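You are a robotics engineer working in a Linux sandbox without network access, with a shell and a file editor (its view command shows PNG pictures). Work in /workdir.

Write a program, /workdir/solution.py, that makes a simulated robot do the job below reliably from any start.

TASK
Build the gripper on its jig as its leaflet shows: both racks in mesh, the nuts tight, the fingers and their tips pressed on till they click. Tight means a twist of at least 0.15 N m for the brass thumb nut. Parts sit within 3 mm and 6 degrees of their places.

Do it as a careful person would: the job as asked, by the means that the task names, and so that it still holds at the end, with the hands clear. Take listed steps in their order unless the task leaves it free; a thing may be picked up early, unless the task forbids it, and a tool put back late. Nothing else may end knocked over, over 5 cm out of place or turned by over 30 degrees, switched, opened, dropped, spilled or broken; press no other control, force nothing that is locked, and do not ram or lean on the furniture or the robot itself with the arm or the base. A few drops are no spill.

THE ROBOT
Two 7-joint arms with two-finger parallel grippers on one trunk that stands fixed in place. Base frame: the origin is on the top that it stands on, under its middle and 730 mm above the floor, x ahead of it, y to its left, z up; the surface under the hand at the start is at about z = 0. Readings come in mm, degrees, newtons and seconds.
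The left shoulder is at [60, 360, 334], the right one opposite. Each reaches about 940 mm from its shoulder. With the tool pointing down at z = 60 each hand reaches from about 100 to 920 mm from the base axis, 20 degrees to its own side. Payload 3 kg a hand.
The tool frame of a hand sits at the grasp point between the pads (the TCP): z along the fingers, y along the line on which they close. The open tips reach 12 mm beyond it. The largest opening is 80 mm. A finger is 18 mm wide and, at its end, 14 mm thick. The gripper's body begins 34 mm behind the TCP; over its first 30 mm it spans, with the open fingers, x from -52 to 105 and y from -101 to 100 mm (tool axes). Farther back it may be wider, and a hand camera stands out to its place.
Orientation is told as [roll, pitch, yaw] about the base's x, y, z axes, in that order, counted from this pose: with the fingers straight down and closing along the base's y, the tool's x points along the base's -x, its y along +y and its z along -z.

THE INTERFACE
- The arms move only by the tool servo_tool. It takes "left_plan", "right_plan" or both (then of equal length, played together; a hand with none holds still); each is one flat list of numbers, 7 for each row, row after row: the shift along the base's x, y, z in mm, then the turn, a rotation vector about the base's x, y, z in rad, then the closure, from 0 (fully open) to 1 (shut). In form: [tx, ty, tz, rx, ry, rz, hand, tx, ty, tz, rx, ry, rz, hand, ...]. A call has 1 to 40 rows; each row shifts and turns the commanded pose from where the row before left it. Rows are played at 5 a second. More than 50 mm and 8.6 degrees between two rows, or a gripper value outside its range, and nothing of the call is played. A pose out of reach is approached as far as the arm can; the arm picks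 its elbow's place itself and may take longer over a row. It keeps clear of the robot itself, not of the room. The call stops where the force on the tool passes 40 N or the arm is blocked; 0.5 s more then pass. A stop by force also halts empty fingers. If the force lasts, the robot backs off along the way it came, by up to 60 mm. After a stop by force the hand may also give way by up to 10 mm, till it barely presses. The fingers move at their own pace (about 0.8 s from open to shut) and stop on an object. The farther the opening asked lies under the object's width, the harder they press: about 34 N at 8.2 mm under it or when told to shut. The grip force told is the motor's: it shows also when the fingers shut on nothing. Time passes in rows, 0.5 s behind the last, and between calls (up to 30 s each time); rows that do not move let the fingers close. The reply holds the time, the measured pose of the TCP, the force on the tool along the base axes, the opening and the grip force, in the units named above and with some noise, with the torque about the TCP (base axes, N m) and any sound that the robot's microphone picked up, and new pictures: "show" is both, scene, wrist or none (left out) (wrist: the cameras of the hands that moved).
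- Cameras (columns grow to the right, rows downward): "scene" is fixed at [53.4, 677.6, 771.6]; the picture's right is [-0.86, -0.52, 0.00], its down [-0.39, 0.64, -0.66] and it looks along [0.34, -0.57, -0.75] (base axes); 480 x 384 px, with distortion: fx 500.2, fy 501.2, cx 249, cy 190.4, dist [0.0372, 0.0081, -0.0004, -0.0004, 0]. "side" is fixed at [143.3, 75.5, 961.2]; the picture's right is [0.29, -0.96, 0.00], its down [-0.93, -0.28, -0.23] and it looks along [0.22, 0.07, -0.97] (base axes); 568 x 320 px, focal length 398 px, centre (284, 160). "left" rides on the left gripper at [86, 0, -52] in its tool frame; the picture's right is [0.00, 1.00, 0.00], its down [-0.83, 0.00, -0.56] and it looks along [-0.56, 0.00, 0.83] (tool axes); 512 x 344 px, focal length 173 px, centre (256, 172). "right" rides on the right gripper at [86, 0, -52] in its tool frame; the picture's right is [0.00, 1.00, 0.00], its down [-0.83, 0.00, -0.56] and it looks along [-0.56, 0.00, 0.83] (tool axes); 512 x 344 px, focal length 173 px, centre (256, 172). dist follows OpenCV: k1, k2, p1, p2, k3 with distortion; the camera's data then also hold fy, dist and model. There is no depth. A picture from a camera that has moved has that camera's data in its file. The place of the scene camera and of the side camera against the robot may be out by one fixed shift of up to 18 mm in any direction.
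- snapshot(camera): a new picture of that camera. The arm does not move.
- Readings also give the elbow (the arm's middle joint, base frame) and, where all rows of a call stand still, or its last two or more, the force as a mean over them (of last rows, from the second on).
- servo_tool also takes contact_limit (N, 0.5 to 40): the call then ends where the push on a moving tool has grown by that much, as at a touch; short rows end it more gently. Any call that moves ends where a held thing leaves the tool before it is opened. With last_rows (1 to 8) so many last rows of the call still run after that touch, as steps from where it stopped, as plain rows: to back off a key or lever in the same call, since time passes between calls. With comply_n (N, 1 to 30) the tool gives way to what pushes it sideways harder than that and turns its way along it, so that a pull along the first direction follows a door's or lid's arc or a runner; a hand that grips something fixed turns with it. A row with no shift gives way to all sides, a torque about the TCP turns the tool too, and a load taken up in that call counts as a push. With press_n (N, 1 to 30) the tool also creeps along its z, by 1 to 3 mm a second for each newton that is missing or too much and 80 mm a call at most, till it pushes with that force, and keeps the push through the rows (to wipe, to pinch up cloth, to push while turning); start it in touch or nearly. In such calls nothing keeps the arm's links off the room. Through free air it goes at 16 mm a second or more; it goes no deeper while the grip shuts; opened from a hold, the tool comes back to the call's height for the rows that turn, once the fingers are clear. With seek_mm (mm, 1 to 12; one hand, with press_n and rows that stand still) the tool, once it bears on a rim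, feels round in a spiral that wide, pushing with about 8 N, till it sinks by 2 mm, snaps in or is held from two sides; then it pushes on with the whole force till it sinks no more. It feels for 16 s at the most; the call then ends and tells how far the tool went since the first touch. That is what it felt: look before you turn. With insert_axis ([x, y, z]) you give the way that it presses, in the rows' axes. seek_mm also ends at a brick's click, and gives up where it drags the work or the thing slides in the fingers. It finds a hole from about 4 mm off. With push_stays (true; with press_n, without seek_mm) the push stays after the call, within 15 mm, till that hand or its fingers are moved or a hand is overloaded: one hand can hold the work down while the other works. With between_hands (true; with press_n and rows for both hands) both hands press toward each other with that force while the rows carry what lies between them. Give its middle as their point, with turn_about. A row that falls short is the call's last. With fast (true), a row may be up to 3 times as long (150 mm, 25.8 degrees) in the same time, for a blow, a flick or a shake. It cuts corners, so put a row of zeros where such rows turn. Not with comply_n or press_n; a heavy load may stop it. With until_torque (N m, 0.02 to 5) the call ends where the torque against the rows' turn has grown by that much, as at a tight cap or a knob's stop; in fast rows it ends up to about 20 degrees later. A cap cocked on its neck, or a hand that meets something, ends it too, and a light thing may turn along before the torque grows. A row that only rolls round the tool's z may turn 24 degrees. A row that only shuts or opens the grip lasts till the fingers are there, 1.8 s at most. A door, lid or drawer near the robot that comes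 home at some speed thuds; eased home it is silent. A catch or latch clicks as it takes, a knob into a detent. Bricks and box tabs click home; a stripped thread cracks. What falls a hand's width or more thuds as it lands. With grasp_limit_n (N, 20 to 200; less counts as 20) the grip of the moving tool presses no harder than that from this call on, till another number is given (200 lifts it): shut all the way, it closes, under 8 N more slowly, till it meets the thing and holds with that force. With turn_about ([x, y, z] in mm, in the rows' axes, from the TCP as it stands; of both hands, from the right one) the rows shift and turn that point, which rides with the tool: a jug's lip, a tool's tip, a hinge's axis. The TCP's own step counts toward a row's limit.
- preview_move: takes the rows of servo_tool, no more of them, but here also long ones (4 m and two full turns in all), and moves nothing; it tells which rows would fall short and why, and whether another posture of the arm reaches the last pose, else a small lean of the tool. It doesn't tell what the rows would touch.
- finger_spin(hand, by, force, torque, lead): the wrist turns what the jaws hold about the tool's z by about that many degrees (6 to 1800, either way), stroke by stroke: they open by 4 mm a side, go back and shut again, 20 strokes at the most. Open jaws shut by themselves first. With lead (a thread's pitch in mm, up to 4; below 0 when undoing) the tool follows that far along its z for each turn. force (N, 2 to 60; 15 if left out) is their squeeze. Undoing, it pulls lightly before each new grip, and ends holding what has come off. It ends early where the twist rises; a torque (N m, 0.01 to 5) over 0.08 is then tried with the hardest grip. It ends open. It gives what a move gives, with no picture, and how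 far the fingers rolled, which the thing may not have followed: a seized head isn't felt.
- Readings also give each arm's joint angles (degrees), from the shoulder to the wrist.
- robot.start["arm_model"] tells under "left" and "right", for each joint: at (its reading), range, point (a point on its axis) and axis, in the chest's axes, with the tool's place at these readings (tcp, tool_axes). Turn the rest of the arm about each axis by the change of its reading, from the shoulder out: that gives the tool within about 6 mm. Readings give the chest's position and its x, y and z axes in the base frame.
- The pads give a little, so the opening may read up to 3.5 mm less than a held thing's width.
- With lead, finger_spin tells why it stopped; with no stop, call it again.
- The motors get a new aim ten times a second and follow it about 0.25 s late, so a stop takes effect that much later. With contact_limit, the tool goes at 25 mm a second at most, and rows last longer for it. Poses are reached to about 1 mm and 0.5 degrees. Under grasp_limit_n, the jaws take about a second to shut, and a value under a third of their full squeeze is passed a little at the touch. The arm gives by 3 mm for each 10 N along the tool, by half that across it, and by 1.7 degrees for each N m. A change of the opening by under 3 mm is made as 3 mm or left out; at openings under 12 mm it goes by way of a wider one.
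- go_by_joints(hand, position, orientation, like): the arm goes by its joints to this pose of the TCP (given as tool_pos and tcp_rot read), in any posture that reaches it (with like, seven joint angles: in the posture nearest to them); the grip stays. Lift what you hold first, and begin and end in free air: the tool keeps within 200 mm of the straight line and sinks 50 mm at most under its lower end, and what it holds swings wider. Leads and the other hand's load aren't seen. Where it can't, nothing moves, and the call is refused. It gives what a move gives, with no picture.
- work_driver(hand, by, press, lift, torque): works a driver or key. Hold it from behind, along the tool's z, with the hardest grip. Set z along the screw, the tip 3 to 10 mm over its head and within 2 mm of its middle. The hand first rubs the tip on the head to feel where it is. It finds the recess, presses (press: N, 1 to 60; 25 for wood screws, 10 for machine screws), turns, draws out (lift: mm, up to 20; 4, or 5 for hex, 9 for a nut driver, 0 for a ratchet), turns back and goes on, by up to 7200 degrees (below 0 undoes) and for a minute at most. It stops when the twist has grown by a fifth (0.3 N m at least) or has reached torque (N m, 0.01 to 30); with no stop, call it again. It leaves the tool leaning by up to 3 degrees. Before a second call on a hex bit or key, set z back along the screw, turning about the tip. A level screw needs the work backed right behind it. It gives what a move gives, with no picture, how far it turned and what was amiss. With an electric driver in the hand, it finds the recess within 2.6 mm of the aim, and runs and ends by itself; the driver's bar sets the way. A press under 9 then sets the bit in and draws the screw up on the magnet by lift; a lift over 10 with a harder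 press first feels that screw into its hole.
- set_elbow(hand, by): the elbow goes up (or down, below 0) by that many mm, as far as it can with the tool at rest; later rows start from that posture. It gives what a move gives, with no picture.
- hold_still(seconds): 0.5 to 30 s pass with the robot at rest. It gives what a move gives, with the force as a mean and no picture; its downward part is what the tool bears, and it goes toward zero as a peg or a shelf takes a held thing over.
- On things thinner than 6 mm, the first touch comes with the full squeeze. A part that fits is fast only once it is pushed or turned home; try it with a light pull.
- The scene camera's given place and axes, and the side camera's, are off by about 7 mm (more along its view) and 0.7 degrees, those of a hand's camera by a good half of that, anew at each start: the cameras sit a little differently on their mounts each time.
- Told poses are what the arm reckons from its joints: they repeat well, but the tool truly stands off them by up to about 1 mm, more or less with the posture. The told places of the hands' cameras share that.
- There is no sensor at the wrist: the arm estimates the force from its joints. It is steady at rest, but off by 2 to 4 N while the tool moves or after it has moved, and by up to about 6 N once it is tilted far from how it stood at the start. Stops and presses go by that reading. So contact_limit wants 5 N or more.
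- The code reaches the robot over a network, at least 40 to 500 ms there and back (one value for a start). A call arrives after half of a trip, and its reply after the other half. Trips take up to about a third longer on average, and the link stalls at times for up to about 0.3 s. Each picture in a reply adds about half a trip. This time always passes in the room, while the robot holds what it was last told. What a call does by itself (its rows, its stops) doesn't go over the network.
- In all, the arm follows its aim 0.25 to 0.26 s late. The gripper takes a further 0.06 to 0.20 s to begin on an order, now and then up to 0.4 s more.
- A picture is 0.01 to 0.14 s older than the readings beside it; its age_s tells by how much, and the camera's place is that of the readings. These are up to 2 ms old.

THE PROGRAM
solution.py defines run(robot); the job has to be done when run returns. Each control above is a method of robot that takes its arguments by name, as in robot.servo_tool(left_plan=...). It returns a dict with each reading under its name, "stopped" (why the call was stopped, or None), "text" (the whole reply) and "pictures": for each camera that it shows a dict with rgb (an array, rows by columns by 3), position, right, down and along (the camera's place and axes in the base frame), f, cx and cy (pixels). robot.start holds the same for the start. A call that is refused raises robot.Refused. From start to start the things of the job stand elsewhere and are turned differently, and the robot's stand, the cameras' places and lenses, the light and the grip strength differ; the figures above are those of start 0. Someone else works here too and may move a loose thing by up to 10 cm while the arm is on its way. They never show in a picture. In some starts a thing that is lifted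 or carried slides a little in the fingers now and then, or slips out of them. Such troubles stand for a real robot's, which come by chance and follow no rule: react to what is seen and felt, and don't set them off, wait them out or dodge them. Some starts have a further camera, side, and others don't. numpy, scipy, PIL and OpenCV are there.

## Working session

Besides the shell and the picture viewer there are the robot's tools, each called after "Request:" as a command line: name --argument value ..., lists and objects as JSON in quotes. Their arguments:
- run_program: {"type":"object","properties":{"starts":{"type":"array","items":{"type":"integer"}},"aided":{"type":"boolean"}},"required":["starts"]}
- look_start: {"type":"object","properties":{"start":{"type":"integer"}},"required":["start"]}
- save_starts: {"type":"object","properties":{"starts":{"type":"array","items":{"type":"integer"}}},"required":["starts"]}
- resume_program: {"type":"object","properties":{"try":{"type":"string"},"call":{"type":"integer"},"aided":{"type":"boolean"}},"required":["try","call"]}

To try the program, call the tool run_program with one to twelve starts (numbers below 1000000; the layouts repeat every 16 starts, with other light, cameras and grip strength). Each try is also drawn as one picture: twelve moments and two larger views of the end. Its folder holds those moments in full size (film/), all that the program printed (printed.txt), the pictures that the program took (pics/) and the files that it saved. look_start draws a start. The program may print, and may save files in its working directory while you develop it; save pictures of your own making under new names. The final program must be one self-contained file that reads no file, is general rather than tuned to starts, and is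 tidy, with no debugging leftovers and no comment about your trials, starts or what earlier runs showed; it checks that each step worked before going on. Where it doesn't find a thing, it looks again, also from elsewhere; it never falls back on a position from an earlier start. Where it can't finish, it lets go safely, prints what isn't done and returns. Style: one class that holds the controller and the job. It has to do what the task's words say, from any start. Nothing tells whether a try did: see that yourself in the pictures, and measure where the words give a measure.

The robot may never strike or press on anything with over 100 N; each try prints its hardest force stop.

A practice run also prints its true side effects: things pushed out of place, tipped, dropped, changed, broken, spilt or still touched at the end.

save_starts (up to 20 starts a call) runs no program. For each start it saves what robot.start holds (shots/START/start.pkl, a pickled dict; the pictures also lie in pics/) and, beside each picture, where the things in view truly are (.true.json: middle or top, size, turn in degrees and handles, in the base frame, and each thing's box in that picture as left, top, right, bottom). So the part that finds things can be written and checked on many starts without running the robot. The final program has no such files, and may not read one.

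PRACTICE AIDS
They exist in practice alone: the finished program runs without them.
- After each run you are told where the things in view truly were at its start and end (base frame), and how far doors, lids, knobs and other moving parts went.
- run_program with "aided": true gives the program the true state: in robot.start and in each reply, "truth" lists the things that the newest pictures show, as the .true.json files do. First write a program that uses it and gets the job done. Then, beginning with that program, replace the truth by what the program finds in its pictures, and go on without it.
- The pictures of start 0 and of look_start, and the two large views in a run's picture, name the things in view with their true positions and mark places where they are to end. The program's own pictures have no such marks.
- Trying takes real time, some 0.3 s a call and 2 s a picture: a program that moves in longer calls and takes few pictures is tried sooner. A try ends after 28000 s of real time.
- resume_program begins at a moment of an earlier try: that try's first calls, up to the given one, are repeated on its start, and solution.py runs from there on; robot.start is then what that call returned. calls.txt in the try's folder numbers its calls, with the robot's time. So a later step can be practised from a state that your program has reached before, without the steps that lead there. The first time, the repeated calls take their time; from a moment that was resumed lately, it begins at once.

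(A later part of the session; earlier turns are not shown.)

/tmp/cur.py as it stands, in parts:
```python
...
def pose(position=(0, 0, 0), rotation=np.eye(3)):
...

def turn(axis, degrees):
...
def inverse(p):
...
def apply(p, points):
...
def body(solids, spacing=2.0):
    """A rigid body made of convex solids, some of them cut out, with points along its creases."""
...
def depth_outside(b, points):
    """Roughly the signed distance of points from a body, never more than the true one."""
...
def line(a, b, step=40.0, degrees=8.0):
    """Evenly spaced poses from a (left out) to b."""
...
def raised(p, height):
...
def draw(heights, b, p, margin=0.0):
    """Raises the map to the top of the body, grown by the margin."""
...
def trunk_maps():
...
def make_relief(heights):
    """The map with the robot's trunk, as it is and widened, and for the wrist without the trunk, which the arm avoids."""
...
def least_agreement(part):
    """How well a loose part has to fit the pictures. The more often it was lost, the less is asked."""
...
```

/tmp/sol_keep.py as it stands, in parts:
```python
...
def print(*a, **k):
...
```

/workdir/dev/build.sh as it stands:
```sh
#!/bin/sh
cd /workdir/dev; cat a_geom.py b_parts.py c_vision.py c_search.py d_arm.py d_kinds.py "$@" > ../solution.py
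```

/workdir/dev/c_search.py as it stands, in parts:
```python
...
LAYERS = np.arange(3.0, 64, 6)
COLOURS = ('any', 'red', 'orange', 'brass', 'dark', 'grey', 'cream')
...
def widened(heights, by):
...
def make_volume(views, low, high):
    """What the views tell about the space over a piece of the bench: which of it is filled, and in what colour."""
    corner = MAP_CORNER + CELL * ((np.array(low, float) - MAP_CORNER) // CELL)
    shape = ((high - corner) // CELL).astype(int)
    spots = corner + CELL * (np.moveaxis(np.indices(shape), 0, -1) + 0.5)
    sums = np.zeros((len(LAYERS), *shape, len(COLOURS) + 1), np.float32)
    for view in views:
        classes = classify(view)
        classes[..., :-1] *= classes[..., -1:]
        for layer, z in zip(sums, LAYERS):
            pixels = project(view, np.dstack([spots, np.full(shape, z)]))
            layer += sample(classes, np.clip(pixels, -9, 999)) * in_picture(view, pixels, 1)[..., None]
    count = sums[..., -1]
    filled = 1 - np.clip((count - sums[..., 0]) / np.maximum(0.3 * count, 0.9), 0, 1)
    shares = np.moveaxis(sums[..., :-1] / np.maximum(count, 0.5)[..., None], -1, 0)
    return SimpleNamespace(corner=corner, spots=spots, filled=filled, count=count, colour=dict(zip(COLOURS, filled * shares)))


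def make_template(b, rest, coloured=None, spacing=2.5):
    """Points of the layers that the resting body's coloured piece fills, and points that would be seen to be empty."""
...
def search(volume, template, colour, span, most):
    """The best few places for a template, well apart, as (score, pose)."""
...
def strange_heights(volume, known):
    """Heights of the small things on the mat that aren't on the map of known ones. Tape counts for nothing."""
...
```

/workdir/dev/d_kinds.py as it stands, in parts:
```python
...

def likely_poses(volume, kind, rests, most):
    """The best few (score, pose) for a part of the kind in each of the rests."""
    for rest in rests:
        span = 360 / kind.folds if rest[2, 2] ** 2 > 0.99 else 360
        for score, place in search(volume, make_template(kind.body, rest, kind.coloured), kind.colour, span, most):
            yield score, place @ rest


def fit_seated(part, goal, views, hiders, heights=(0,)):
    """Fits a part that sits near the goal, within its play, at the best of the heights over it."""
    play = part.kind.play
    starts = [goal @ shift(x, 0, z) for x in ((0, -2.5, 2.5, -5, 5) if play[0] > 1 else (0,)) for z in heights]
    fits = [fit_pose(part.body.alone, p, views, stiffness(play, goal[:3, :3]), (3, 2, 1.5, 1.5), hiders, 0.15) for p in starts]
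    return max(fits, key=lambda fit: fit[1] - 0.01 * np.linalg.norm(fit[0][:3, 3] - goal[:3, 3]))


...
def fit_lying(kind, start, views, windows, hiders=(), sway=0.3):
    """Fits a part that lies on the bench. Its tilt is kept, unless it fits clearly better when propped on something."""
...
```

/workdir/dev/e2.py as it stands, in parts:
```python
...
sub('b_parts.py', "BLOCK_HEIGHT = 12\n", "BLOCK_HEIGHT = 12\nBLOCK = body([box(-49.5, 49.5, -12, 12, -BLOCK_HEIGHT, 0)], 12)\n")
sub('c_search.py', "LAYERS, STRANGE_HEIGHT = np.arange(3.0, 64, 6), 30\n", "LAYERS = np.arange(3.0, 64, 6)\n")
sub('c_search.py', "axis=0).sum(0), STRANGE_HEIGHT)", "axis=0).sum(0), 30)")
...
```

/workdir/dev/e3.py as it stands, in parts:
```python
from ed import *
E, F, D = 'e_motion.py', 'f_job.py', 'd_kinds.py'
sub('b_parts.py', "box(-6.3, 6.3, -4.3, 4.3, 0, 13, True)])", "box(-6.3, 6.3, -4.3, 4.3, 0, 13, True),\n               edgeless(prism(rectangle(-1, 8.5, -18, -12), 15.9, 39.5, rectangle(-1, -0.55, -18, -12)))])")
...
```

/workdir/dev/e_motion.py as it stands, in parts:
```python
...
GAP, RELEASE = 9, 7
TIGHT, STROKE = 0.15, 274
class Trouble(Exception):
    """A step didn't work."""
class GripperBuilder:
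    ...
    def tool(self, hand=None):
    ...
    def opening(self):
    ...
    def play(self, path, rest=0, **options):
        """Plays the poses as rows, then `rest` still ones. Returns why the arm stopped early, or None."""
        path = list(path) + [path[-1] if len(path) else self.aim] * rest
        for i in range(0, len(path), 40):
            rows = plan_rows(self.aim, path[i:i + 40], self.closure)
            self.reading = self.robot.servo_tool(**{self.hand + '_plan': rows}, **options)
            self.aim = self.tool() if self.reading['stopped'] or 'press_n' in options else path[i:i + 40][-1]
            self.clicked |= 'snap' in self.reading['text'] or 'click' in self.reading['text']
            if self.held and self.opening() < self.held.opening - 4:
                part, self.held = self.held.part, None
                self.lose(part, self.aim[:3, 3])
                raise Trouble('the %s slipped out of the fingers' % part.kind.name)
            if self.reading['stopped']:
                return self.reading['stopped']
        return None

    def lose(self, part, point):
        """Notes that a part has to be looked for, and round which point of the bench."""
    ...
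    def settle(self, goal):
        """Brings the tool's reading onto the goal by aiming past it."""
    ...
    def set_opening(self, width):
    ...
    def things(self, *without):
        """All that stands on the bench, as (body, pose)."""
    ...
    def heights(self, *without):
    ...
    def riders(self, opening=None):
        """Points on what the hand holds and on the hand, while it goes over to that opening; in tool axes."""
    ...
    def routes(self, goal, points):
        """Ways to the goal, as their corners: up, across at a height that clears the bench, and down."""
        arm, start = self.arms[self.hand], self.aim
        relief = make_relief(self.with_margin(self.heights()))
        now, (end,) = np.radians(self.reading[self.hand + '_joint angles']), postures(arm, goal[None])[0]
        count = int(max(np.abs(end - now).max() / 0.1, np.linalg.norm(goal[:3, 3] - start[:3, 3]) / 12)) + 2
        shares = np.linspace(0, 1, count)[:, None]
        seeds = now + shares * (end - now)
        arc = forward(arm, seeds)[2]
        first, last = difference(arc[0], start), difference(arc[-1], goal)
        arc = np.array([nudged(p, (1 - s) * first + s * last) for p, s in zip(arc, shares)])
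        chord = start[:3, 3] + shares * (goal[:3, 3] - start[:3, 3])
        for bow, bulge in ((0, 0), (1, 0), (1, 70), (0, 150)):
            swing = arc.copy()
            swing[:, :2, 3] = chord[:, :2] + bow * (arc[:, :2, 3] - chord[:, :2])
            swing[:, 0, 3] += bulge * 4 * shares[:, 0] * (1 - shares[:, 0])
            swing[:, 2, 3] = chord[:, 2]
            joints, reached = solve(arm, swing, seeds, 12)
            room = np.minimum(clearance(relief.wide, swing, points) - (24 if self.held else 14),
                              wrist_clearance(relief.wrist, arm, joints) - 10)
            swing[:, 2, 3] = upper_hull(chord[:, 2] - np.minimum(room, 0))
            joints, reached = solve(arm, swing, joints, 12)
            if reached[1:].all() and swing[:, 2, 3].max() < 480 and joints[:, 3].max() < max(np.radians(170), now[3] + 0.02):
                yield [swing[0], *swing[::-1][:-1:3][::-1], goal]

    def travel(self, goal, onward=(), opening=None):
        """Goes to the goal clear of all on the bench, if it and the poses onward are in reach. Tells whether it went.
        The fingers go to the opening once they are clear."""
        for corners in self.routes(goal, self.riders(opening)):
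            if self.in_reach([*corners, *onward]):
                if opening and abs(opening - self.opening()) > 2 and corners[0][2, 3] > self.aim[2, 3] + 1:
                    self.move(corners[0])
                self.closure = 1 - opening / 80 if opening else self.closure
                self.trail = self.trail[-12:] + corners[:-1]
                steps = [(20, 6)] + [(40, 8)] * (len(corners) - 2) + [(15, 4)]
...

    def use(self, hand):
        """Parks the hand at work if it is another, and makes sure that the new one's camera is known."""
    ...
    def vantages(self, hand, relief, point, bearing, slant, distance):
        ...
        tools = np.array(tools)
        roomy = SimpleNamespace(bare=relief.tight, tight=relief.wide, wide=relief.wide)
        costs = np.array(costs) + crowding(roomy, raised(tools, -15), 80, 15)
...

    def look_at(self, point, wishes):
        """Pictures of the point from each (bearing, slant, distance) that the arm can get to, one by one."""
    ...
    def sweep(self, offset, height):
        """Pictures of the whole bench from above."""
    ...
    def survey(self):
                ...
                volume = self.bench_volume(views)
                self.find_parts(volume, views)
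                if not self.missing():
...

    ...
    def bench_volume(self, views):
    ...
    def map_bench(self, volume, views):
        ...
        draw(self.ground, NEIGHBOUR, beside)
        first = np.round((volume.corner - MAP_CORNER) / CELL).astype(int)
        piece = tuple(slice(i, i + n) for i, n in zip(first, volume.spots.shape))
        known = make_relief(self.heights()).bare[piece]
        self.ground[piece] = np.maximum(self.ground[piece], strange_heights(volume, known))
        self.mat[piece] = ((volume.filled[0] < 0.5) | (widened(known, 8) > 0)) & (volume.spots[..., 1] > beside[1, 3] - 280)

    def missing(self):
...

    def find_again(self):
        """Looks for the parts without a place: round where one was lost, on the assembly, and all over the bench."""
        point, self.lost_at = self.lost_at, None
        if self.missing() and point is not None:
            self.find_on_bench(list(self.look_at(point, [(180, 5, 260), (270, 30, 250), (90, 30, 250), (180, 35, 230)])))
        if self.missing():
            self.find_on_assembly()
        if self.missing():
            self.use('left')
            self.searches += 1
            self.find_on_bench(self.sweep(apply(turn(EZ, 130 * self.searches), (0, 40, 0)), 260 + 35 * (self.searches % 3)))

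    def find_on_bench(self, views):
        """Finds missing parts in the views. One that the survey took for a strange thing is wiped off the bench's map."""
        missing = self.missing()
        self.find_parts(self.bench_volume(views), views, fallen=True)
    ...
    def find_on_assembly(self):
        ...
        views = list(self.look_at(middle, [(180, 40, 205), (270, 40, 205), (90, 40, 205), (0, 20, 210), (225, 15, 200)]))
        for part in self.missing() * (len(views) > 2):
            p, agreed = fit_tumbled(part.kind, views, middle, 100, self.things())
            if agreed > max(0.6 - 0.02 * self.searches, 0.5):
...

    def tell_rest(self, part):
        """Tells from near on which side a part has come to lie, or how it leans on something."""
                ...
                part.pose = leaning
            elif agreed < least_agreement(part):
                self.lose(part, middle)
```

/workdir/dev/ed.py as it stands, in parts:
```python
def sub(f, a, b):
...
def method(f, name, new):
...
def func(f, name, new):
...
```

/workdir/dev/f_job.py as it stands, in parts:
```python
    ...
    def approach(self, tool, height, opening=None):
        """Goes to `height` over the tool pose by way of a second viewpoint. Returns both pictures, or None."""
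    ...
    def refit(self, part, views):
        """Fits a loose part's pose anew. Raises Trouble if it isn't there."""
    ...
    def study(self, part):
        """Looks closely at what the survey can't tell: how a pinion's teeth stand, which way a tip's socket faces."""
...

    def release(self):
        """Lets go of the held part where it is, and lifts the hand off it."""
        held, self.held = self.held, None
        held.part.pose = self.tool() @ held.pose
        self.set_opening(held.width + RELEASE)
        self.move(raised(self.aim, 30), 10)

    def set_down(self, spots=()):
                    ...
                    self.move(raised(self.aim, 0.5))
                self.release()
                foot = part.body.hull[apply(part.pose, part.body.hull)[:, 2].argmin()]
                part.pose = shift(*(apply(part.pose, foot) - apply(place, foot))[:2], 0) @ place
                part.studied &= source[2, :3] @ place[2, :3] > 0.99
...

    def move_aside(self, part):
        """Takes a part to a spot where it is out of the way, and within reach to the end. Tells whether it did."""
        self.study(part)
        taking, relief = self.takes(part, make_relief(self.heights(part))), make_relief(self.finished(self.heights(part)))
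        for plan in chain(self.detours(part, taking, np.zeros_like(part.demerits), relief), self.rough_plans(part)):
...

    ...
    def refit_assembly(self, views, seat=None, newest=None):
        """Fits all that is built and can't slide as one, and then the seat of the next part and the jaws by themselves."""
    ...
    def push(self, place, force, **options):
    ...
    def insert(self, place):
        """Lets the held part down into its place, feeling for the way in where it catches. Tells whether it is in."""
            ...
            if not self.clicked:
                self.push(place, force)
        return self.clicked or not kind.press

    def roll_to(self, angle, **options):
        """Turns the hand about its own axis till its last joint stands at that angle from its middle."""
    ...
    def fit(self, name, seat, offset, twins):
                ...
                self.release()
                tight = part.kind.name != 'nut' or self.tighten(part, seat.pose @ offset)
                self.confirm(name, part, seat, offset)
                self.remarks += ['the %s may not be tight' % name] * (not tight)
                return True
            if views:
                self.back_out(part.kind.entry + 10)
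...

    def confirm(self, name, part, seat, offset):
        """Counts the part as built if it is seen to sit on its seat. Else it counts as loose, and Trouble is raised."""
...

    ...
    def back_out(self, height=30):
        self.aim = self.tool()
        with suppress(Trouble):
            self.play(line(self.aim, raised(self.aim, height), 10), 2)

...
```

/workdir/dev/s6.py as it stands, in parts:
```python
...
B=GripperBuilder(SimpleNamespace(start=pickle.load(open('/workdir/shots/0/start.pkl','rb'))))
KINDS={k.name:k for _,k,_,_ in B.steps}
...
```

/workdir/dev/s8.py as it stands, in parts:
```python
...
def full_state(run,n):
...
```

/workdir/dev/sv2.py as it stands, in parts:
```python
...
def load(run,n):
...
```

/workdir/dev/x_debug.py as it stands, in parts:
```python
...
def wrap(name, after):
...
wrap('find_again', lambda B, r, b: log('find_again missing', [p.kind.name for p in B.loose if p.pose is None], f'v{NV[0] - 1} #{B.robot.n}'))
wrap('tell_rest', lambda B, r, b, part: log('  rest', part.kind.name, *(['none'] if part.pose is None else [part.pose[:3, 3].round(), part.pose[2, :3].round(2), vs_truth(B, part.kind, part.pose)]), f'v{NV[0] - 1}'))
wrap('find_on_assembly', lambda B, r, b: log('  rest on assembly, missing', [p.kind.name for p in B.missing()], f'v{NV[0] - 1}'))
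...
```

View /workdir/v/a.png

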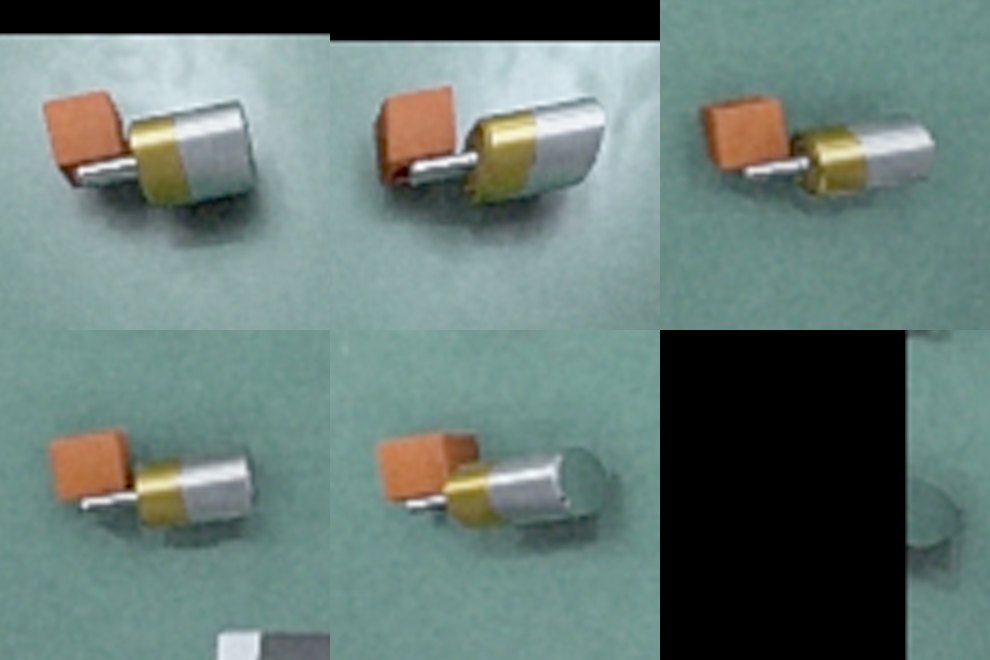

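```bash
cd /workdir/dev; cat > w13.py <<'EOF'
from s8 import *
from lab import overlay, grid
run='038_start77'
for n in (141,142,145,150,153,157,165):
    v=load(run,n); print(n,[(t['centre'],t['yaw'],t['tilt']) for t in v.truth if 'fingertip' in t['name']])
EOF
python w13.py; grep -n -A26 "lose tip \[393" ../runs/038_start77/log.txt | cut -c1-170 | grep -v preview | head -30
```

```text
141 [([393.0, 185.0, 141.0], -90.0, 4), ([212.0, 47.0, 8.0], -90.0, 90)]
142 [([393.0, 185.0, 141.0], -90.0, 4), ([16.0, 88.0, 14.0], 11.0, 69)]
145 [([393.0, 185.0, 141.0], -90.0, 4), ([16.0, 88.0, 14.0], 11.0, 69)]
150 [([393.0, 185.0, 141.0], -90.0, 4), ([16.0, 88.0, 14.0], 11.0, 69)]
153 [([393.0, 185.0, 141.0], -90.0, 4), ([16.0, 88.0, 14.0], 11.0, 69)]
157 [([393.0, 185.0, 141.0], -90.0, 4), ([16.0, 88.0, 14.0], 11.0, 69)]
165 [([393.0, 185.0, 141.0], -90.0, 4), ([16.0, 88.0, 14.0], 11.0, 69)]
732:  lose tip [393. 113. 239.] from jig [  -4. -112.]
733-PRINT Trying again: the tip slipped out of the fingers. v141 agreed 0.77
734-  rest tumbled tip [393. 183. 130.] [-0.1 -0.1  1. ] 0.46
735-  rest on assembly, missing ['tip'] v150
736-find_again missing ['tip'] v158 #1538
737-  rest tumbled tip [393. 183. 130.] [-0.1 -0.1  1. ] 0.49
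738-  rest on assembly, missing ['tip'] v163
739-find_again missing ['tip'] v171 #1577
740-PRINT Trying again: no tip was found. v171 agreed 0.25
741-  rest tumbled tip [392. 182. 130.] [0.2 0.  1. ] 0.45
742-  rest on assembly, missing ['tip'] v176
743-find_again missing ['tip'] v184 #1618
744-PRINT Trying again: no tip was found. v184 agreed 0.18
745-  rest tumbled tip [392. 183. 130.] [-0.1 -0.1  1. ] 0.46
746-  rest on assembly, missing ['tip'] v189
747-find_again missing ['tip'] v197 #1659
748-PRINT Trying again: no tip was found. v197 agreed 0.28
749-  rest tumbled tip [392. 183. 130.] [-0.1 -0.1  1. ] 0.46
750-  rest on assembly, missing ['tip'] v202
751-find_again missing ['tip'] v210 #1700
752-PRINT Trying again: no tip was found. v210 agreed 0.2
753-  rest tumbled tip [393. 183. 130.] [0.1 0.1 1. ] 0.47
754-  rest on assembly, missing ['tip'] v215
755-find_again missing ['tip'] v223 #1741
756-PRINT Trying again: no tip was found. v223 agreed 0.19
757-  rest tumbled tip [393. 183. 130.] [-0.1 -0.1  1. ] 0.48
758-  rest on assembly, missing ['tip'] v228
```

```bash
cd /workdir; grep -h "out of reach" runs/03[4-8]*/log.txt | sed 's/.*out of reach, approached as far as the arm can: //' | cut -c1-120 | sed 's/[0-9.]\+ mm/N mm/; s/row [0-9]*/row/g' | sort | uniq -c | sort -rn | head; grep -h -m3 " 0.15 z" runs/038_start72/log.txt | cut -c1-250;  grep -h " 0.15 z" runs/03[78]*/log.txt | sed 's/.*| //; s/row [0-9]*/row/; s/[0-9.]\+/N/g' | sort | uniq -c; cat dev/ed.py
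```

```text
      6 row (row: the arm would meet the robot's body; short by N mm and 0.0 degrees)
      1 row (row: the arm would meet the robot's body; short by N mm and 6.0 degrees)
      1 row (row: the arm would meet the other arm; short by N mm and 3.0 degrees)
   #531 0.15 z 101.5 F [-2.9, -2.1, 0.5] w 18.9 | 
   #540 0.15 z 101.5 F [-0.6, -0.5, 2.3] w 18.9 | stopped in row 7: the torque grew by the amount asked
   #546 0.15 z 101.7 F [0.5, -1.4, 0.2] w 18.6 | stopped in row 3: the torque grew by the amount asked
    138 
    242 stopped in row: the torque grew by the amount asked
def sub(f, a, b):
    s = open(f).read()
    assert s.count(a) == 1, (f, s.count(a), a)
    open(f, 'w').write(s.replace(a, b))
def method(f, name, new):
    import re
    s = open(f).read()
    m = re.search(r'^    def %s\(.*?(?=^    def |^    # ---|^def |\Z)' % name, s, re.S | re.M)
    assert m, name
    open(f, 'w').write(s[:m.start()] + (new.strip('\n') + '\n\n' if new else '') + s[m.end():])
def func(f, name, new):
    import re
    s = open(f).read()
    m = re.search(r'^def %s\(.*?(?=^\S|\Z)' % name, s, re.S | re.M)
    assert m, name
    open(f, 'w').write(s[:m.start()] + (new.strip('\n') + '\n\n\n' if new else '') + s[m.end():])
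```

```bash
cd /workdir/dev; rm -rf old6; mkdir old6; cp [a-f]_*.py x_debug.py old6/; cat > /tmp/e1.py <<'EOF'
import sys; sys.path.insert(0,'/workdir/dev')
from ed import *
E,F='e_motion.py','f_job.py'
sub(E,"""            self.aim = self.tool() if self.reading['stopped'] or 'press_n' in options else path[i:i + 40][-1]
""","""            stopped = 'out of reach' if 'out of reach' in self.reading['text'] else self.reading['stopped']
            self.aim = self.tool() if stopped or 'press_n' in options else path[i:i + 40][-1]
""")
sub(E,"""            if self.reading['stopped']:
                return self.reading['stopped']
""","""            if stopped:
                return stopped
""")
sub(E,"""                yield [swing[0], *swing[::-1][:-1:3][::-1], goal]
""","""                bends = np.abs(np.diff(swing[:, 2, 3], 2, prepend=0, append=0)) > 1
                yield [*swing[bends | (np.arange(count) % 3 == 0)], goal]
""")
sub(E,"""        for corners in self.routes(goal, self.riders(opening)):
""","""        self.aim = self.tool()
        for corners in self.routes(goal, self.riders(opening)):
""")
sub(E,"SimpleNamespace(bare=relief.tight, tight=relief.wide, wide=relief.wide)","SimpleNamespace(bare=relief.wide, tight=relief.wide, wide=relief.wide)")
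sub('c_search.py',"""    return SimpleNamespace(corner=corner, spots=spots, filled=filled, count=count, colour=dict(zip(COLOURS, filled * shares)))
""","""    piece = tuple(slice(i, i + n) for i, n in zip(np.round((corner - MAP_CORNER) / CELL).astype(int), shape))
    return SimpleNamespace(corner=corner, spots=spots, piece=piece, filled=filled, colour=dict(zip(COLOURS, filled * shares)))
""")
func('d_kinds.py','likely_poses','''
def likely_poses(volume, kind, rests, most):
    """The best few (score, pose) for a part of the kind in each of the rests."""
    for rest in rests:
        standing = rest[2, 2] ** 2 > 0.99
        looks = [(kind.coloured, kind.colour)] + [(None, 'any')] * bool(kind.coloured and not standing)
        for coloured, colour in looks:
            template = make_template(kind.body, rest, coloured)
            for score, place in search(volume, template, colour, 360 / kind.folds if standing else 360, most):
                yield score, place @ rest
''')
method(E,'find_parts','''
    def is_vacant(self, kind, p):
        """Whether a part could lie at p: on the job's side of the bench, and in no known thing."""
        points = apply(p, kind.body.points)
        return p[1, 3] > self.built['jig'].pose[1, 3] - 345 and all(
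            np.mean(depth_outside(b, apply(inverse(q), points)) < 3) < 0.3 for b, q in self.things())

    def find_parts(self, volume, views):
        """Gives a place to the loose parts that have none, where the pictures show one of their kind as it is laid out."""
        kinds = {part.kind.name: part.kind for part in self.missing()}.values()
        found = [(*one, kind) for kind in kinds for one in sightings(volume, views, kind, kind.rests[:1])]
        for merit, agreed, p, kind in sorted(found, key=lambda one: -one[0]):
            part = next((part for part in self.missing() if part.kind is kind), None)
            if part and merit > 1.05 and agreed > 0.4 and self.is_vacant(kind, p):
                part.pose = p
                self.fixtures += [(BLOCK, p)] * (kind.name == 'cover' and int(p[2, 3] > BLOCK_HEIGHT - 3))
''')
sub('d_kinds.py','''def fit_seated(''','''def sightings(volume, views, kind, rests):
    """Where a part of the kind may lie in one of the rests, likeliest first, as (merit, agreement, pose)."""
    rests = [*rests] + [raised(rests[0], BLOCK_HEIGHT)] * (kind.name == 'cover')
    fits = [(score, *fit_lying(kind, p, views, (2.5, 2, 1.5), sway=1)) for score, p in likely_poses(volume, kind, rests, 5)]
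    return sorted(((score + agreed, agreed, p) for score, p, agreed in fits), key=lambda one: -one[0])


def fit_seated(''')
sub(E,"""        first = np.round((volume.corner - MAP_CORNER) / CELL).astype(int)
        piece = tuple(slice(i, i + n) for i, n in zip(first, volume.spots.shape))
        known = make_relief(self.heights()).bare[piece]
        self.ground[piece] = np.maximum(self.ground[piece], strange_heights(volume, known))
        self.mat[piece] = ((volume.filled[0] < 0.5) | (widened(known, 8) > 0)) & (volume.spots[..., 1] > beside[1, 3] - 280)
""","""        piece, own_side = volume.piece, volume.spots[..., 1] > beside[1, 3] - 280
        known = make_relief(self.heights()).bare[piece]
        self.ground[piece] = np.maximum(self.ground[piece], strange_heights(volume, known))
        self.mat[piece] = ((volume.filled[0] < 0.5) | (widened(known, 8) > 0)) & own_side
""")
method(E,'find_again','''
    def find_again(self):
        """Looks for the parts without a place: round where one was lost, on the assembly, and all over the bench."""
        point, self.lost_at = self.lost_at, None
        if self.missing() and point is not None:
            self.find_on_bench(list(self.look_at(point, [(180, 5, 260), (270, 30, 250), (90, 30, 250), (180, 35, 230)])), 1.05)
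        if self.missing() and self.searches < 6:
            self.find_on_assembly()
        if self.missing() and self.searches < 6:
            self.use('left')
            self.searches += 1
            offset, height = apply(turn(EZ, 130 * self.searches), (0, 40, 0)), 260 + 35 * (self.searches % 3)
            self.find_on_bench(self.sweep(offset, height), max(1.05 - 0.2 * self.searches, 0.5))
        self.searches *= bool(self.missing())
''')
method(E,'find_on_bench','''
    def find_on_bench(self, views, least):
        """Finds missing parts among what the views show besides the known things, and checks them from near.
        One that the survey took for a strange thing is wiped off the bench's map."""
        volume, known = self.bench_volume(views), trunk_maps()[0].copy()
        for b, p in self.things():
            draw(known, b, p)
        for shown in volume.colour.values():
            shown *= known[volume.piece] < LAYERS[:, None, None] - 3.5
        for part in self.missing():
            found = sightings(volume, views, part.kind, part.kind.rests)
            spots, new = [], not part.doubts
            for merit, _, p in found:
                middle = apply(p, part.body.middle)
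                if merit > least and self.is_vacant(part.kind, p) and all(np.linalg.norm(middle - spot) > 30 for spot in spots):
                    spots.append(middle)
                    part.pose, part.studied = p, False
                    self.tell_rest(part)
                if part.pose is not None or len(spots) > 2:
                    break
            if part.pose is not None and new:
                shadow = np.zeros_like(self.ground)
                draw(shadow, part.body, part.pose, 8)
                self.ground[shadow > 0] = 0
''')
sub(E,"shown *= known[volume.piece] < LAYERS[:, None, None] - 3.5","shown *= known[volume.piece] == 0")
sub(E,"""        for part in self.missing() * (len(views) > 2):
""","""        if len(views) < 3:
            return
        self.refit_assembly(views)
        for part in self.missing():
""")
method(F,'release','''
    def release(self):
        """Lets go of the held part where it is."""
        held, self.held = self.held, None
        held.part.pose = self.tool() @ held.pose
        self.set_opening(held.width + RELEASE)
''')
sub(F,"""                self.release()
                foot =""","""                self.release()
                self.back_out()
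                foot =""")
sub(F,"""                self.push(place, force)
        return""","""                self.push(place, force)
                self.push(place, 4)
        return""")
method(F,'tighten','''
    def reach_over(self, nut):
        """Brings the open fingers over a nut that stands on its stud. False if the arm can't get there."""
        for a in (0, 90, 180, 270):
            views = self.approach(pose(nut.pose[:3, 3] + 18 * EZ) @ turn(EZ, a) @ DOWN, 30, 27)
            if views:
                self.refit(nut, views)
                return True
        return False

    def tighten(self, nut, place):
        """Runs the nut down its stud, and on till the pads have slipped on it for some strokes."""
        height, hard = place[2, 3] + 21.7, 0
        for stroke in range(20):
            self.set_opening(27)
            self.roll_to(-STROKE / 2)
            upright = Rotation.align_vectors([-place[:3, 2]], [self.aim[:3, 2]])[0].as_matrix() @ self.aim[:3, :3]
            self.settle(pose((*nut.pose[:2, 3], self.tool()[2, 3]), upright))
            rise = height - self.tool()[2, 3]
            if abs(rise) > 0.6 and self.play(line(self.aim, raised(self.aim, rise), 3), contact_limit=8):
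                raise Trouble('the fingers met something over the nut')
            self.set_opening(0)
            if self.opening() < 15:
                break
            hard = hard + 1 if 'torque' in str(self.roll_to(STROKE / 2, until_torque=TIGHT)) else 0
            if hard:
                self.roll_to(STROKE / 2)
            if hard >= 4 and stroke >= 10:
                break
        self.set_opening(27)
        self.roll_to(0)
        if not hard:
            raise Trouble("the nut didn't come tight")
''')
sub(F,"""                tight = part.kind.name != 'nut' or self.tighten(part, seat.pose @ offset)
                self.confirm(name, part, seat, offset)
                self.remarks += ['the %s may not be tight' % name] * (not tight)
                return True
""","""                return self.finish(name, part, seat, offset)
""")
sub(F,"""    def confirm(self""","""    def finish(self, name, part, seat, offset):
        \"\"\"Tightens the part if it is a nut, lifts the open hand off it and checks it.\"\"\"
        if part.kind.name == 'nut':
            self.tighten(part, seat.pose @ offset)
        self.back_out()
        self.confirm(name, part, seat, offset)
        return True

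    def confirm(self""")
sub(F,"""            self.study(part)
            for plan in chain(self.rough""","""            on_stud = kind.name == 'nut' and np.linalg.norm(off[:2]) < 3.5 and off[2] < 10
            if on_stud and part.misses < 5 and self.reach_over(part):
                return self.finish(name, part, seat, offset)
            self.study(part)
            for plan in chain(self.rough""")
EOF
python /tmp/e1.py; grep -n "\.count" *.py | grep -v "^[a-z][0-9]" | head -3
cat > w12.py <<'EOF'
from s8 import *
run='038_start79'
for a,b in ((22,26),(31,39),(44,52),(57,65)):
    vs=[load(run,n) for n in range(a,b)]; v=full_state(run,b-1); kind=KINDS['motor']; t=time.time()
    V=B.bench_volume(vs); known=trunk_maps()[0].copy()
    for bb,p in B.things(): draw(known,bb,p)
    for s in V.colour.values(): s*=known[V.piece]==0
    print(a,b)
    for merit,ag,q in [x for x in sightings(V,vs,kind,kind.rests) if B.is_vacant(kind,x[2])][:4]: print('  ',round(merit,2),round(ag,2),apply(q,kind.body.middle),q[:3,2].round(2).tolist())
    print(time.time()-t)
EOF
python w12.py
```

```text
ed.py:3:    assert s.count(a) == 1, (f, s.count(a), a)
22 26
   0.79 0.27 [233.2   9.8  11.7] [0.43, -0.9, -0.0]
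   0.6 0.08 [605.5 -86.6  31. ] [0.0, 0.0, 1.0]
   0.52 0.06 [251.1 -66.1  31.3] [0.0, -0.0, 1.0]
   0.51 0.06 [232.9 -66.2  31.3] [0.0, -0.0, 1.0]
5.637291431427002
31 39
   1.29 0.65 [233.2  12.8  11.9] [0.16, -0.99, 0.0]
   0.76 0.35 [624.4 -55.6  12.2] [-0.08, -1.0, 0.0]
   0.73 0.2 [552.4 372.2  12.2] [-0.95, -0.32, -0.0]
   0.72 0.32 [595.5 -43.3  12.5] [-0.05, -1.0, 0.0]
5.456104755401611
44 52
   1.24 0.7 [232.9  12.6  12.1] [0.16, -0.99, 0.0]
   0.95 0.39 [558.5 -30.3  11.9] [0.03, -1.0, -0.0]
   0.79 0.23 [555.8 376.1  12.6] [-1.0, -0.05, -0.0]
   0.72 0.31 [232.5  12.7  31.5] [0.0, -0.0, 1.0]
5.667187213897705
57 65
   1.28 0.66 [233.4  12.8  10.9] [0.18, -0.98, -0.02]
   0.7 0.27 [617.6 -66.9  12.2] [-0.56, -0.83, 0.0]
   0.66 0.26 [118.3 532.6  12.3] [0.06, -1.0, 0.0]
   0.65 0.18 [562.1 382.4  12. ] [0.21, 0.98, -0.0]
5.807266712188721
```

```bash
cd /workdir/dev; cat > /tmp/e2.py <<'EOF'
import sys; sys.path.insert(0,'/workdir/dev')
from ed import *
E,F='e_motion.py','f_job.py'
sub(E,"                    self.tell_rest(part)\n","                    self.tell_rest(part, least_agreement(part) if merit > 1.05 else 0.5)\n")
sub(E,"    def tell_rest(self, part):","    def tell_rest(self, part, least):")
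sub(E,"            elif agreed < least_agreement(part):\n                self.lose(part, middle)","            elif agreed < least:\n                self.lose(part, middle)")
sub('x_debug.py',"wrap('tell_rest', lambda B, r, b, part:","wrap('tell_rest', lambda B, r, b, part, least:")
EOF
python /tmp/e2.py; sed -n '/def tell_rest/,$p' e_motion.py; ./build.sh e_motion.py f_job.py x_debug.py; python -m pyflakes ../solution.py 2>/dev/null | head
```

```text
    def tell_rest(self, part, least):
        """Tells from near on which side a part has come to lie, or how it leans on something."""
        middle, kind, hiders = apply(part.pose, part.body.middle), part.kind, self.things(part)
        views = list(self.look_at(middle, [(180, 45, 140), (270, 45, 140), (90, 45, 140), (0, 10, 140)]))
        if len(views) > 1:
            volume, starts = make_volume(views, middle[:2] - 90, middle[:2] + 90), [part.pose]
            starts += [p for _, p in likely_poses(volume, kind, kind.rests, 3)
                       if np.linalg.norm(apply(p, part.body.middle)[:2] - middle[:2]) < 20]
            fits = [fit_lying(kind, p, views, (5, 3, 2, 1.5), hiders) for p in starts]
            glint = 0.14 * (kind.name == 'nut')    # a nut's collar is lost in its shine when it faces up
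            part.pose, agreed = max(fits, key=lambda fit: fit[1] - glint * (fit[0][2, 2] > 0.9))
            leaning, better = fit_tumbled(kind, views, middle, 70, hiders) if agreed < 0.62 else (None, 0)
            if better > max(agreed + 0.11, 0.55):
                part.pose = leaning
            elif agreed < least:
                self.lose(part, middle)
```

Request:
run_program --starts '[79,80,81,82,83,84]' --aided true

```text
start 79: the program ran to its end; ended at 2242 s after 1164 calls; force stops 0; side effects: none; picture: runs/041_start79/film.png
truly, at the start (base frame, mm): gear motor middle [257.0, 70.0, 32.0], turned -174.0 degrees; motor housing middle [475.0, 407.0, 18.0], turned 135.0 degrees; rack guide middle [310.0, 421.0, 7.0], turned 64.0 degrees; brass pinion middle [268.0, 243.0, 12.0], turned -4.0 degrees; slotted cover middle [482.0, 5.0, 15.0], turned -90.0 degrees; toothed rack middle [347.0, 315.0, 16.0], turned -8.0 degrees; toothed rack middle [271.0, 194.0, 16.0], turned 152.0 degrees; brass thumb nut middle [427.0, 280.0, 8.0], turned 136.0 degrees; gripper finger middle [242.0, 127.0, 6.0], turned 161.0 degrees; rubber fingertip middle [147.0, 0.0, 8.0], turned 103.0 degrees; brass thumb nut middle [512.0, 141.0, 8.0], turned 163.0 degrees; gripper finger middle [361.0, 21.0, 6.0], turned 107.0 degrees; rubber fingertip middle [241.0, -16.0, 8.0], turned -19.0 degrees; gripper leaflet middle [646.0, 175.0, 133.0], turned -90.0 degrees; idler wheel middle [487.0, -230.0, 6.0], turned -90.0 degrees
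truly, at the end (base frame, mm): gear motor middle [397.0, 175.0, 52.0], turned -152.0 degrees; motor housing middle [396.0, 175.0, 44.0], turned 90.0 degrees; rack guide middle [396.0, 175.0, 68.0], turned -90.0 degrees; brass pinion middle [397.0, 175.0, 77.0], turned 91.0 degrees; slotted cover middle [396.0, 174.0, 78.0], turned -90.0 degrees; toothed rack middle [409.0, 160.0, 81.0], turned 90.0 degrees; toothed rack middle [383.0, 190.0, 81.0], turned -90.0 degrees; brass thumb nut middle [430.0, 175.0, 89.0], turned -80.0 degrees; gripper finger middle [393.0, 210.0, 115.0], turned -90.0 degrees; rubber fingertip middle [392.0, 144.0, 141.0], turned -91.0 degrees; brass thumb nut middle [364.0, 175.0, 89.0], turned -136.0 degrees; gripper finger middle [400.0, 140.0, 115.0], turned 90.0 degrees; rubber fingertip middle [401.0, 205.0, 141.0], turned 90.0 degrees; turntable base middle [407.0, -495.0, 48.0], turned -90.0 degrees; black knurled nut middle [257.0, -545.0, 8.0], turned -90.0 degrees; black knurled nut middle [257.0, -490.0, 8.0], turned -90.0 degrees
truly, parts that move: top grey drawer unit drawer slides from 0 (shut) to 455 (open) mm: 0 at the start, 0 to 0 on the way, 0 at the end
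Trying again: the rack slipped out of the fingers.
Trying again: the nut slipped out of the fingers.
Trying again: a nut is not where it was.
The gripper is built.

start 80: the program ran to its end; ended at 1519 s after 927 calls; force stops 0; side effects: none; picture: runs/041_start80/film.png
truly, at the start (base frame, mm): gear motor middle [509.0, 129.0, 32.0], turned 24.0 degrees; motor housing middle [273.0, 350.0, 18.0], turned -82.0 degrees; rack guide middle [162.0, 117.0, 7.0], turned -133.0 degrees; brass pinion middle [270.0, 248.0, 12.0], turned -47.0 degrees; slotted cover middle [482.0, 5.0, 15.0], turned -90.0 degrees; toothed rack middle [516.0, 220.0, 16.0], turned -78.0 degrees; toothed rack middle [373.0, 314.0, 16.0], turned -1.0 degrees; brass thumb nut middle [362.0, -5.0, 8.0], turned 179.0 degrees; gripper finger middle [297.0, 68.0, 6.0], turned 14.0 degrees; rubber fingertip middle [370.0, -58.0, 8.0], turned -63.0 degrees; brass thumb nut middle [314.0, -14.0, 8.0], turned 165.0 degrees; gripper finger middle [399.0, 55.0, 6.0], turned -86.0 degrees; rubber fingertip middle [300.0, 161.0, 8.0], turned -19.0 degrees; gripper leaflet middle [646.0, 175.0, 133.0], turned -90.0 degrees; idler wheel middle [487.0, -230.0, 6.0], turned -90.0 degrees; motor bridge middle [367.0, -215.0, 5.0], turned -90.0 degrees
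truly, at the end (base frame, mm): gear motor middle [397.0, 175.0, 52.0], turned 7.0 degrees; motor housing middle [396.0, 175.0, 44.0], turned 89.0 degrees; rack guide middle [397.0, 176.0, 68.0], turned 90.0 degrees; brass pinion middle [397.0, 175.0, 77.0], turned 85.0 degrees; slotted cover middle [396.0, 175.0, 78.0], turned -90.0 degrees; toothed rack middle [383.0, 191.0, 81.0], turned -90.0 degrees; toothed rack middle [410.0, 159.0, 81.0], turned 90.0 degrees; brass thumb nut middle [430.0, 175.0, 89.0], turned -112.0 degrees; gripper finger middle [400.0, 139.0, 115.0], turned 90.0 degrees; rubber fingertip middle [398.0, 207.0, 142.0], turned 90.0 degrees; brass thumb nut middle [364.0, 175.0, 89.0], turned -7.0 degrees; gripper finger middle [392.0, 212.0, 116.0], turned -90.0 degrees; rubber fingertip middle [392.0, 144.0, 141.0], turned -90.0 degrees; turntable base middle [407.0, -495.0, 48.0], turned -90.0 degrees; black knurled nut middle [257.0, -545.0, 8.0], turned -90.0 degrees; black knurled nut middle [257.0, -490.0, 8.0], turned -90.0 degrees
The gripper is built.

start 81: the program ran to its end; ended at 1629 s after 1073 calls; force stops 0; side effects: none; picture: runs/041_start81/film.png
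truly, at the start (base frame, mm): gear motor middle [503.0, 241.0, 32.0], turned 110.0 degrees; motor housing middle [275.0, 130.0, 18.0], turned -159.0 degrees; rack guide middle [301.0, 281.0, 7.0], turned -103.0 degrees; brass pinion middle [503.0, 58.0, 12.0], turned -168.0 degrees; slotted cover middle [482.0, -45.0, 15.0], turned -90.0 degrees; toothed rack middle [133.0, 195.0, 16.0], turned -145.0 degrees; toothed rack middle [226.0, -133.0, 16.0], turned -17.0 degrees; brass thumb nut middle [222.0, 389.0, 8.0], turned 88.0 degrees; gripper finger middle [171.0, -56.0, 6.0], turned 1.0 degrees; rubber fingertip middle [180.0, 134.0, 8.0], turned -145.0 degrees; brass thumb nut middle [171.0, 14.0, 8.0], turned 180.0 degrees; gripper finger middle [264.0, 3.0, 6.0], turned 31.0 degrees; rubber fingertip middle [114.0, 88.0, 8.0], turned 132.0 degrees; gripper leaflet middle [642.0, 118.0, 133.0], turned -92.0 degrees; idler wheel middle [487.0, -280.0, 6.0], turned -90.0 degrees; can motor middle [507.0, -360.0, 20.0], turned -90.0 degrees
truly, at the end (base frame, mm): gear motor middle [396.0, 125.0, 52.0], turned 78.0 degrees; motor housing middle [396.0, 124.0, 44.0], turned -90.0 degrees; rack guide middle [396.0, 125.0, 68.0], turned -89.0 degrees; brass pinion middle [396.0, 125.0, 77.0], turned -165.0 degrees; slotted cover middle [396.0, 125.0, 78.0], turned 91.0 degrees; toothed rack middle [383.0, 140.0, 81.0], turned -89.0 degrees; toothed rack middle [410.0, 109.0, 81.0], turned 91.0 degrees; brass thumb nut middle [430.0, 125.0, 89.0], turned 106.0 degrees; gripper finger middle [400.0, 89.0, 115.0], turned 90.0 degrees; rubber fingertip middle [392.0, 93.0, 141.0], turned -89.0 degrees; brass thumb nut middle [364.0, 125.0, 89.0], turned 87.0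 degrees; gripper finger middle [392.0, 161.0, 115.0], turned -89.0 degrees; rubber fingertip middle [400.0, 156.0, 141.0], turned 91.0 degrees; turntable base middle [407.0, -545.0, 48.0], turned -90.0 degrees; black knurled nut middle [257.0, -540.0, 8.0], turned -90.0 degrees; drive roller middle [257.0, -485.0, 7.0], turned -90.0 degrees
truly, parts that move: top grey drawer unit drawer slides from 0 (shut) to 455 (open) mm: 0 at the start, 0 to 0 on the way, 0 at the end
Trying again: a housing is not where it was.
Trying again: the rack has slid in the fingers.
The gripper is built.

start 82: the program ran to its end; ended at 1680 s after 1135 calls; force stops 0; side effects: none; picture: runs/041_start82/film.png
truly, at the start (base frame, mm): gear motor middle [258.0, 208.0, 32.0], turned 55.0 degrees; motor housing middle [499.0, 365.0, 18.0], turned -75.0 degrees; rack guide middle [369.0, 242.0, 7.0], turned 59.0 degrees; brass pinion middle [505.0, 211.0, 12.0], turned -128.0 degrees; slotted cover middle [482.0, -95.0, 15.0], turned -90.0 degrees; toothed rack middle [230.0, 28.0, 16.0], turned 166.0 degrees; toothed rack middle [380.0, -231.0, 16.0], turned -114.0 degrees; brass thumb nut middle [503.0, 90.0, 8.0], turned -33.0 degrees; gripper finger middle [165.0, -53.0, 6.0], turned -96.0 degrees; rubber fingertip middle [291.0, 69.0, 8.0], turned -120.0 degrees; brass thumb nut middle [213.0, 183.0, 8.0], turned -170.0 degrees; gripper finger middle [313.0, -109.0, 6.0], turned 163.0 degrees; rubber fingertip middle [158.0, 20.0, 8.0], turned 129.0 degrees; gripper leaflet middle [644.0, 87.0, 133.0], turned -91.0 degrees; idler wheel middle [487.0, -330.0, 6.0], turned -90.0 degrees; can motor middle [507.0, -410.0, 20.0], turned -90.0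 degrees
truly, at the end (base frame, mm): gear motor middle [397.0, 75.0, 52.0], turned 81.0 degrees; motor housing middle [396.0, 74.0, 44.0], turned -90.0 degrees; rack guide middle [396.0, 75.0, 68.0], turned 90.0 degrees; brass pinion middle [397.0, 75.0, 77.0], turned -158.0 degrees; slotted cover middle [396.0, 75.0, 78.0], turned -90.0 degrees; toothed rack middle [409.0, 59.0, 81.0], turned 90.0 degrees; toothed rack middle [383.0, 89.0, 81.0], turned -90.0 degrees; brass thumb nut middle [430.0, 75.0, 89.0], turned -176.0 degrees; gripper finger middle [393.0, 109.0, 115.0], turned -90.0 degrees; rubber fingertip middle [401.0, 105.0, 142.0], turned 89.0 degrees; brass thumb nut middle [364.0, 75.0, 89.0], turned -131.0 degrees; gripper finger middle [400.0, 39.0, 115.0], turned 90.0 degrees; rubber fingertip middle [392.0, 44.0, 141.0], turned -90.0 degrees; turntable base middle [407.0, -595.0, 48.0], turned -90.0 degrees; drive roller middle [257.0, -535.0, 7.0], turned -90.0 degrees; speed knob middle [252.0, -480.0, 8.0], turned -90.0 degrees
Trying again: the motor has slid in the fingers.
Trying again: a motor is not where it was.
Trying again: the cover wasn't gripped well.
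The gripper is built.

start 83: the program ran to its end; ended at 1999 s after 1311 calls; force stops 0; side effects: none; picture: runs/041_start83/film.png
truly, at the start (base frame, mm): gear motor middle [441.0, 263.0, 32.0], turned 42.0 degrees; motor housing middle [464.0, 335.0, 18.0], turned 68.0 degrees; rack guide middle [224.0, 318.0, 7.0], turned -157.0 degrees; brass pinion middle [474.0, 188.0, 12.0], turned -123.0 degrees; slotted cover middle [482.0, -45.0, 15.0], turned -90.0 degrees; toothed rack middle [209.0, 50.0, 16.0], turned -41.0 degrees; toothed rack middle [241.0, -143.0, 16.0], turned 152.0 degrees; brass thumb nut middle [376.0, 308.0, 8.0], turned -80.0 degrees; gripper finger middle [323.0, -96.0, 6.0], turned 53.0 degrees; rubber fingertip middle [235.0, 118.0, 8.0], turned 90.0 degrees; brass thumb nut middle [433.0, -182.0, 8.0], turned 68.0 degrees; gripper finger middle [328.0, 60.0, 6.0], turned -67.0 degrees; rubber fingertip middle [232.0, -37.0, 8.0], turned -83.0 degrees; gripper leaflet middle [646.0, 125.0, 133.0], turned -90.0 degrees; idler wheel middle [487.0, -280.0, 6.0], turned -90.0 degrees; can motor middle [507.0, -360.0, 20.0], turned -90.0 degrees
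truly, at the end (base frame, mm): gear motor middle [397.0, 125.0, 52.0], turned 11.0 degrees; motor housing middle [396.0, 125.0, 43.0], turned -90.0 degrees; rack guide middle [396.0, 125.0, 68.0], turned 90.0 degrees; brass pinion middle [396.0, 125.0, 77.0], turned -87.0 degrees; slotted cover middle [397.0, 125.0, 78.0], turned -90.0 degrees; toothed rack middle [410.0, 109.0, 81.0], turned 90.0 degrees; toothed rack middle [383.0, 141.0, 81.0], turned -90.0 degrees; brass thumb nut middle [430.0, 125.0, 89.0], turned -156.0 degrees; gripper finger middle [393.0, 161.0, 115.0], turned -90.0 degrees; rubber fingertip middle [401.0, 156.0, 141.0], turned 90.0 degrees; brass thumb nut middle [364.0, 125.0, 89.0], turned -100.0 degrees; gripper finger middle [400.0, 89.0, 115.0], turned 90.0 degrees; rubber fingertip middle [393.0, 94.0, 141.0], turned 90.0 degrees; turntable base middle [407.0, -545.0, 48.0], turned -90.0 degrees; black knurled nut middle [257.0, -540.0, 8.0], turned -90.0 degrees; drive roller middle [257.0, -485.0, 7.0], turned -90.0 degrees
Trying again: the housing has slid in the fingers.
Trying again: the finger slipped out of the fingers.
Trying again: no way to take a finger.
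Trying again: the tip slipped out of the fingers.
Trying again: the tip has slid in the fingers.
The gripper is built.

start 84: the program ran to its end; ended at 1495 s after 943 calls; force stops 0; side effects: none; picture: runs/041_start84/film.png
truly, at the start (base frame, mm): gear motor middle [386.0, 220.0, 32.0], turned 108.0 degrees; motor housing middle [237.0, 236.0, 18.0], turned -170.0 degrees; rack guide middle [109.0, 181.0, 7.0], turned -76.0 degrees; brass pinion middle [309.0, 244.0, 12.0], turned 149.0 degrees; slotted cover middle [432.0, -95.0, 15.0], turned -90.0 degrees; toothed rack middle [331.0, 337.0, 16.0], turned 176.0 degrees; toothed rack middle [442.0, 178.0, 16.0], turned 70.0 degrees; brass thumb nut middle [206.0, -162.0, 8.0], turned 157.0 degrees; gripper finger middle [226.0, 133.0, 6.0], turned -145.0 degrees; rubber fingertip middle [352.0, -182.0, 8.0], turned -32.0 degrees; brass thumb nut middle [434.0, -182.0, 8.0], turned 24.0 degrees; gripper finger middle [181.0, 11.0, 6.0], turned -139.0 degrees; rubber fingertip middle [217.0, -53.0, 8.0], turned 142.0 degrees; gripper leaflet middle [596.0, 75.0, 133.0], turned -90.0 degrees; idler wheel middle [437.0, -330.0, 6.0], turned -90.0 degrees; motor bridge middle [317.0, -315.0, 5.0], turned -90.0 degrees
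truly, at the end (base frame, mm): gear motor middle [347.0, 75.0, 52.0], turned 158.0 degrees; motor housing middle [346.0, 75.0, 43.0], turned -90.0 degrees; rack guide middle [347.0, 75.0, 68.0], turned -89.0 degrees; brass pinion middle [347.0, 75.0, 77.0], turned -130.0 degrees; slotted cover middle [346.0, 75.0, 78.0], turned -90.0 degrees; toothed rack middle [333.0, 91.0, 81.0], turned -89.0 degrees; toothed rack middle [359.0, 59.0, 81.0], turned 90.0 degrees; brass thumb nut middle [314.0, 75.0, 89.0], turned -126.0 degrees; gripper finger middle [350.0, 39.0, 115.0], turned 90.0 degrees; rubber fingertip middle [350.0, 106.0, 141.0], turned 90.0 degrees; brass thumb nut middle [380.0, 75.0, 89.0], turned 149.0 degrees; gripper finger middle [343.0, 111.0, 115.0], turned -90.0 degrees; rubber fingertip middle [342.0, 43.0, 141.0], turned -90.0 degrees; turntable base middle [357.0, -595.0, 48.0], turned -90.0 degrees; turntable leaflet middle [596.0, -595.0, 133.0], turned -90.0 degrees; drum wheel middle [372.0, -400.0, 11.0], turned -90.0 degrees
truly, parts that move: top grey drawer unit drawer slides from 0 (shut) to 455 (open) mm: 0 at the start, 0 to 0 on the way, 0 at the end
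The gripper is built.
```

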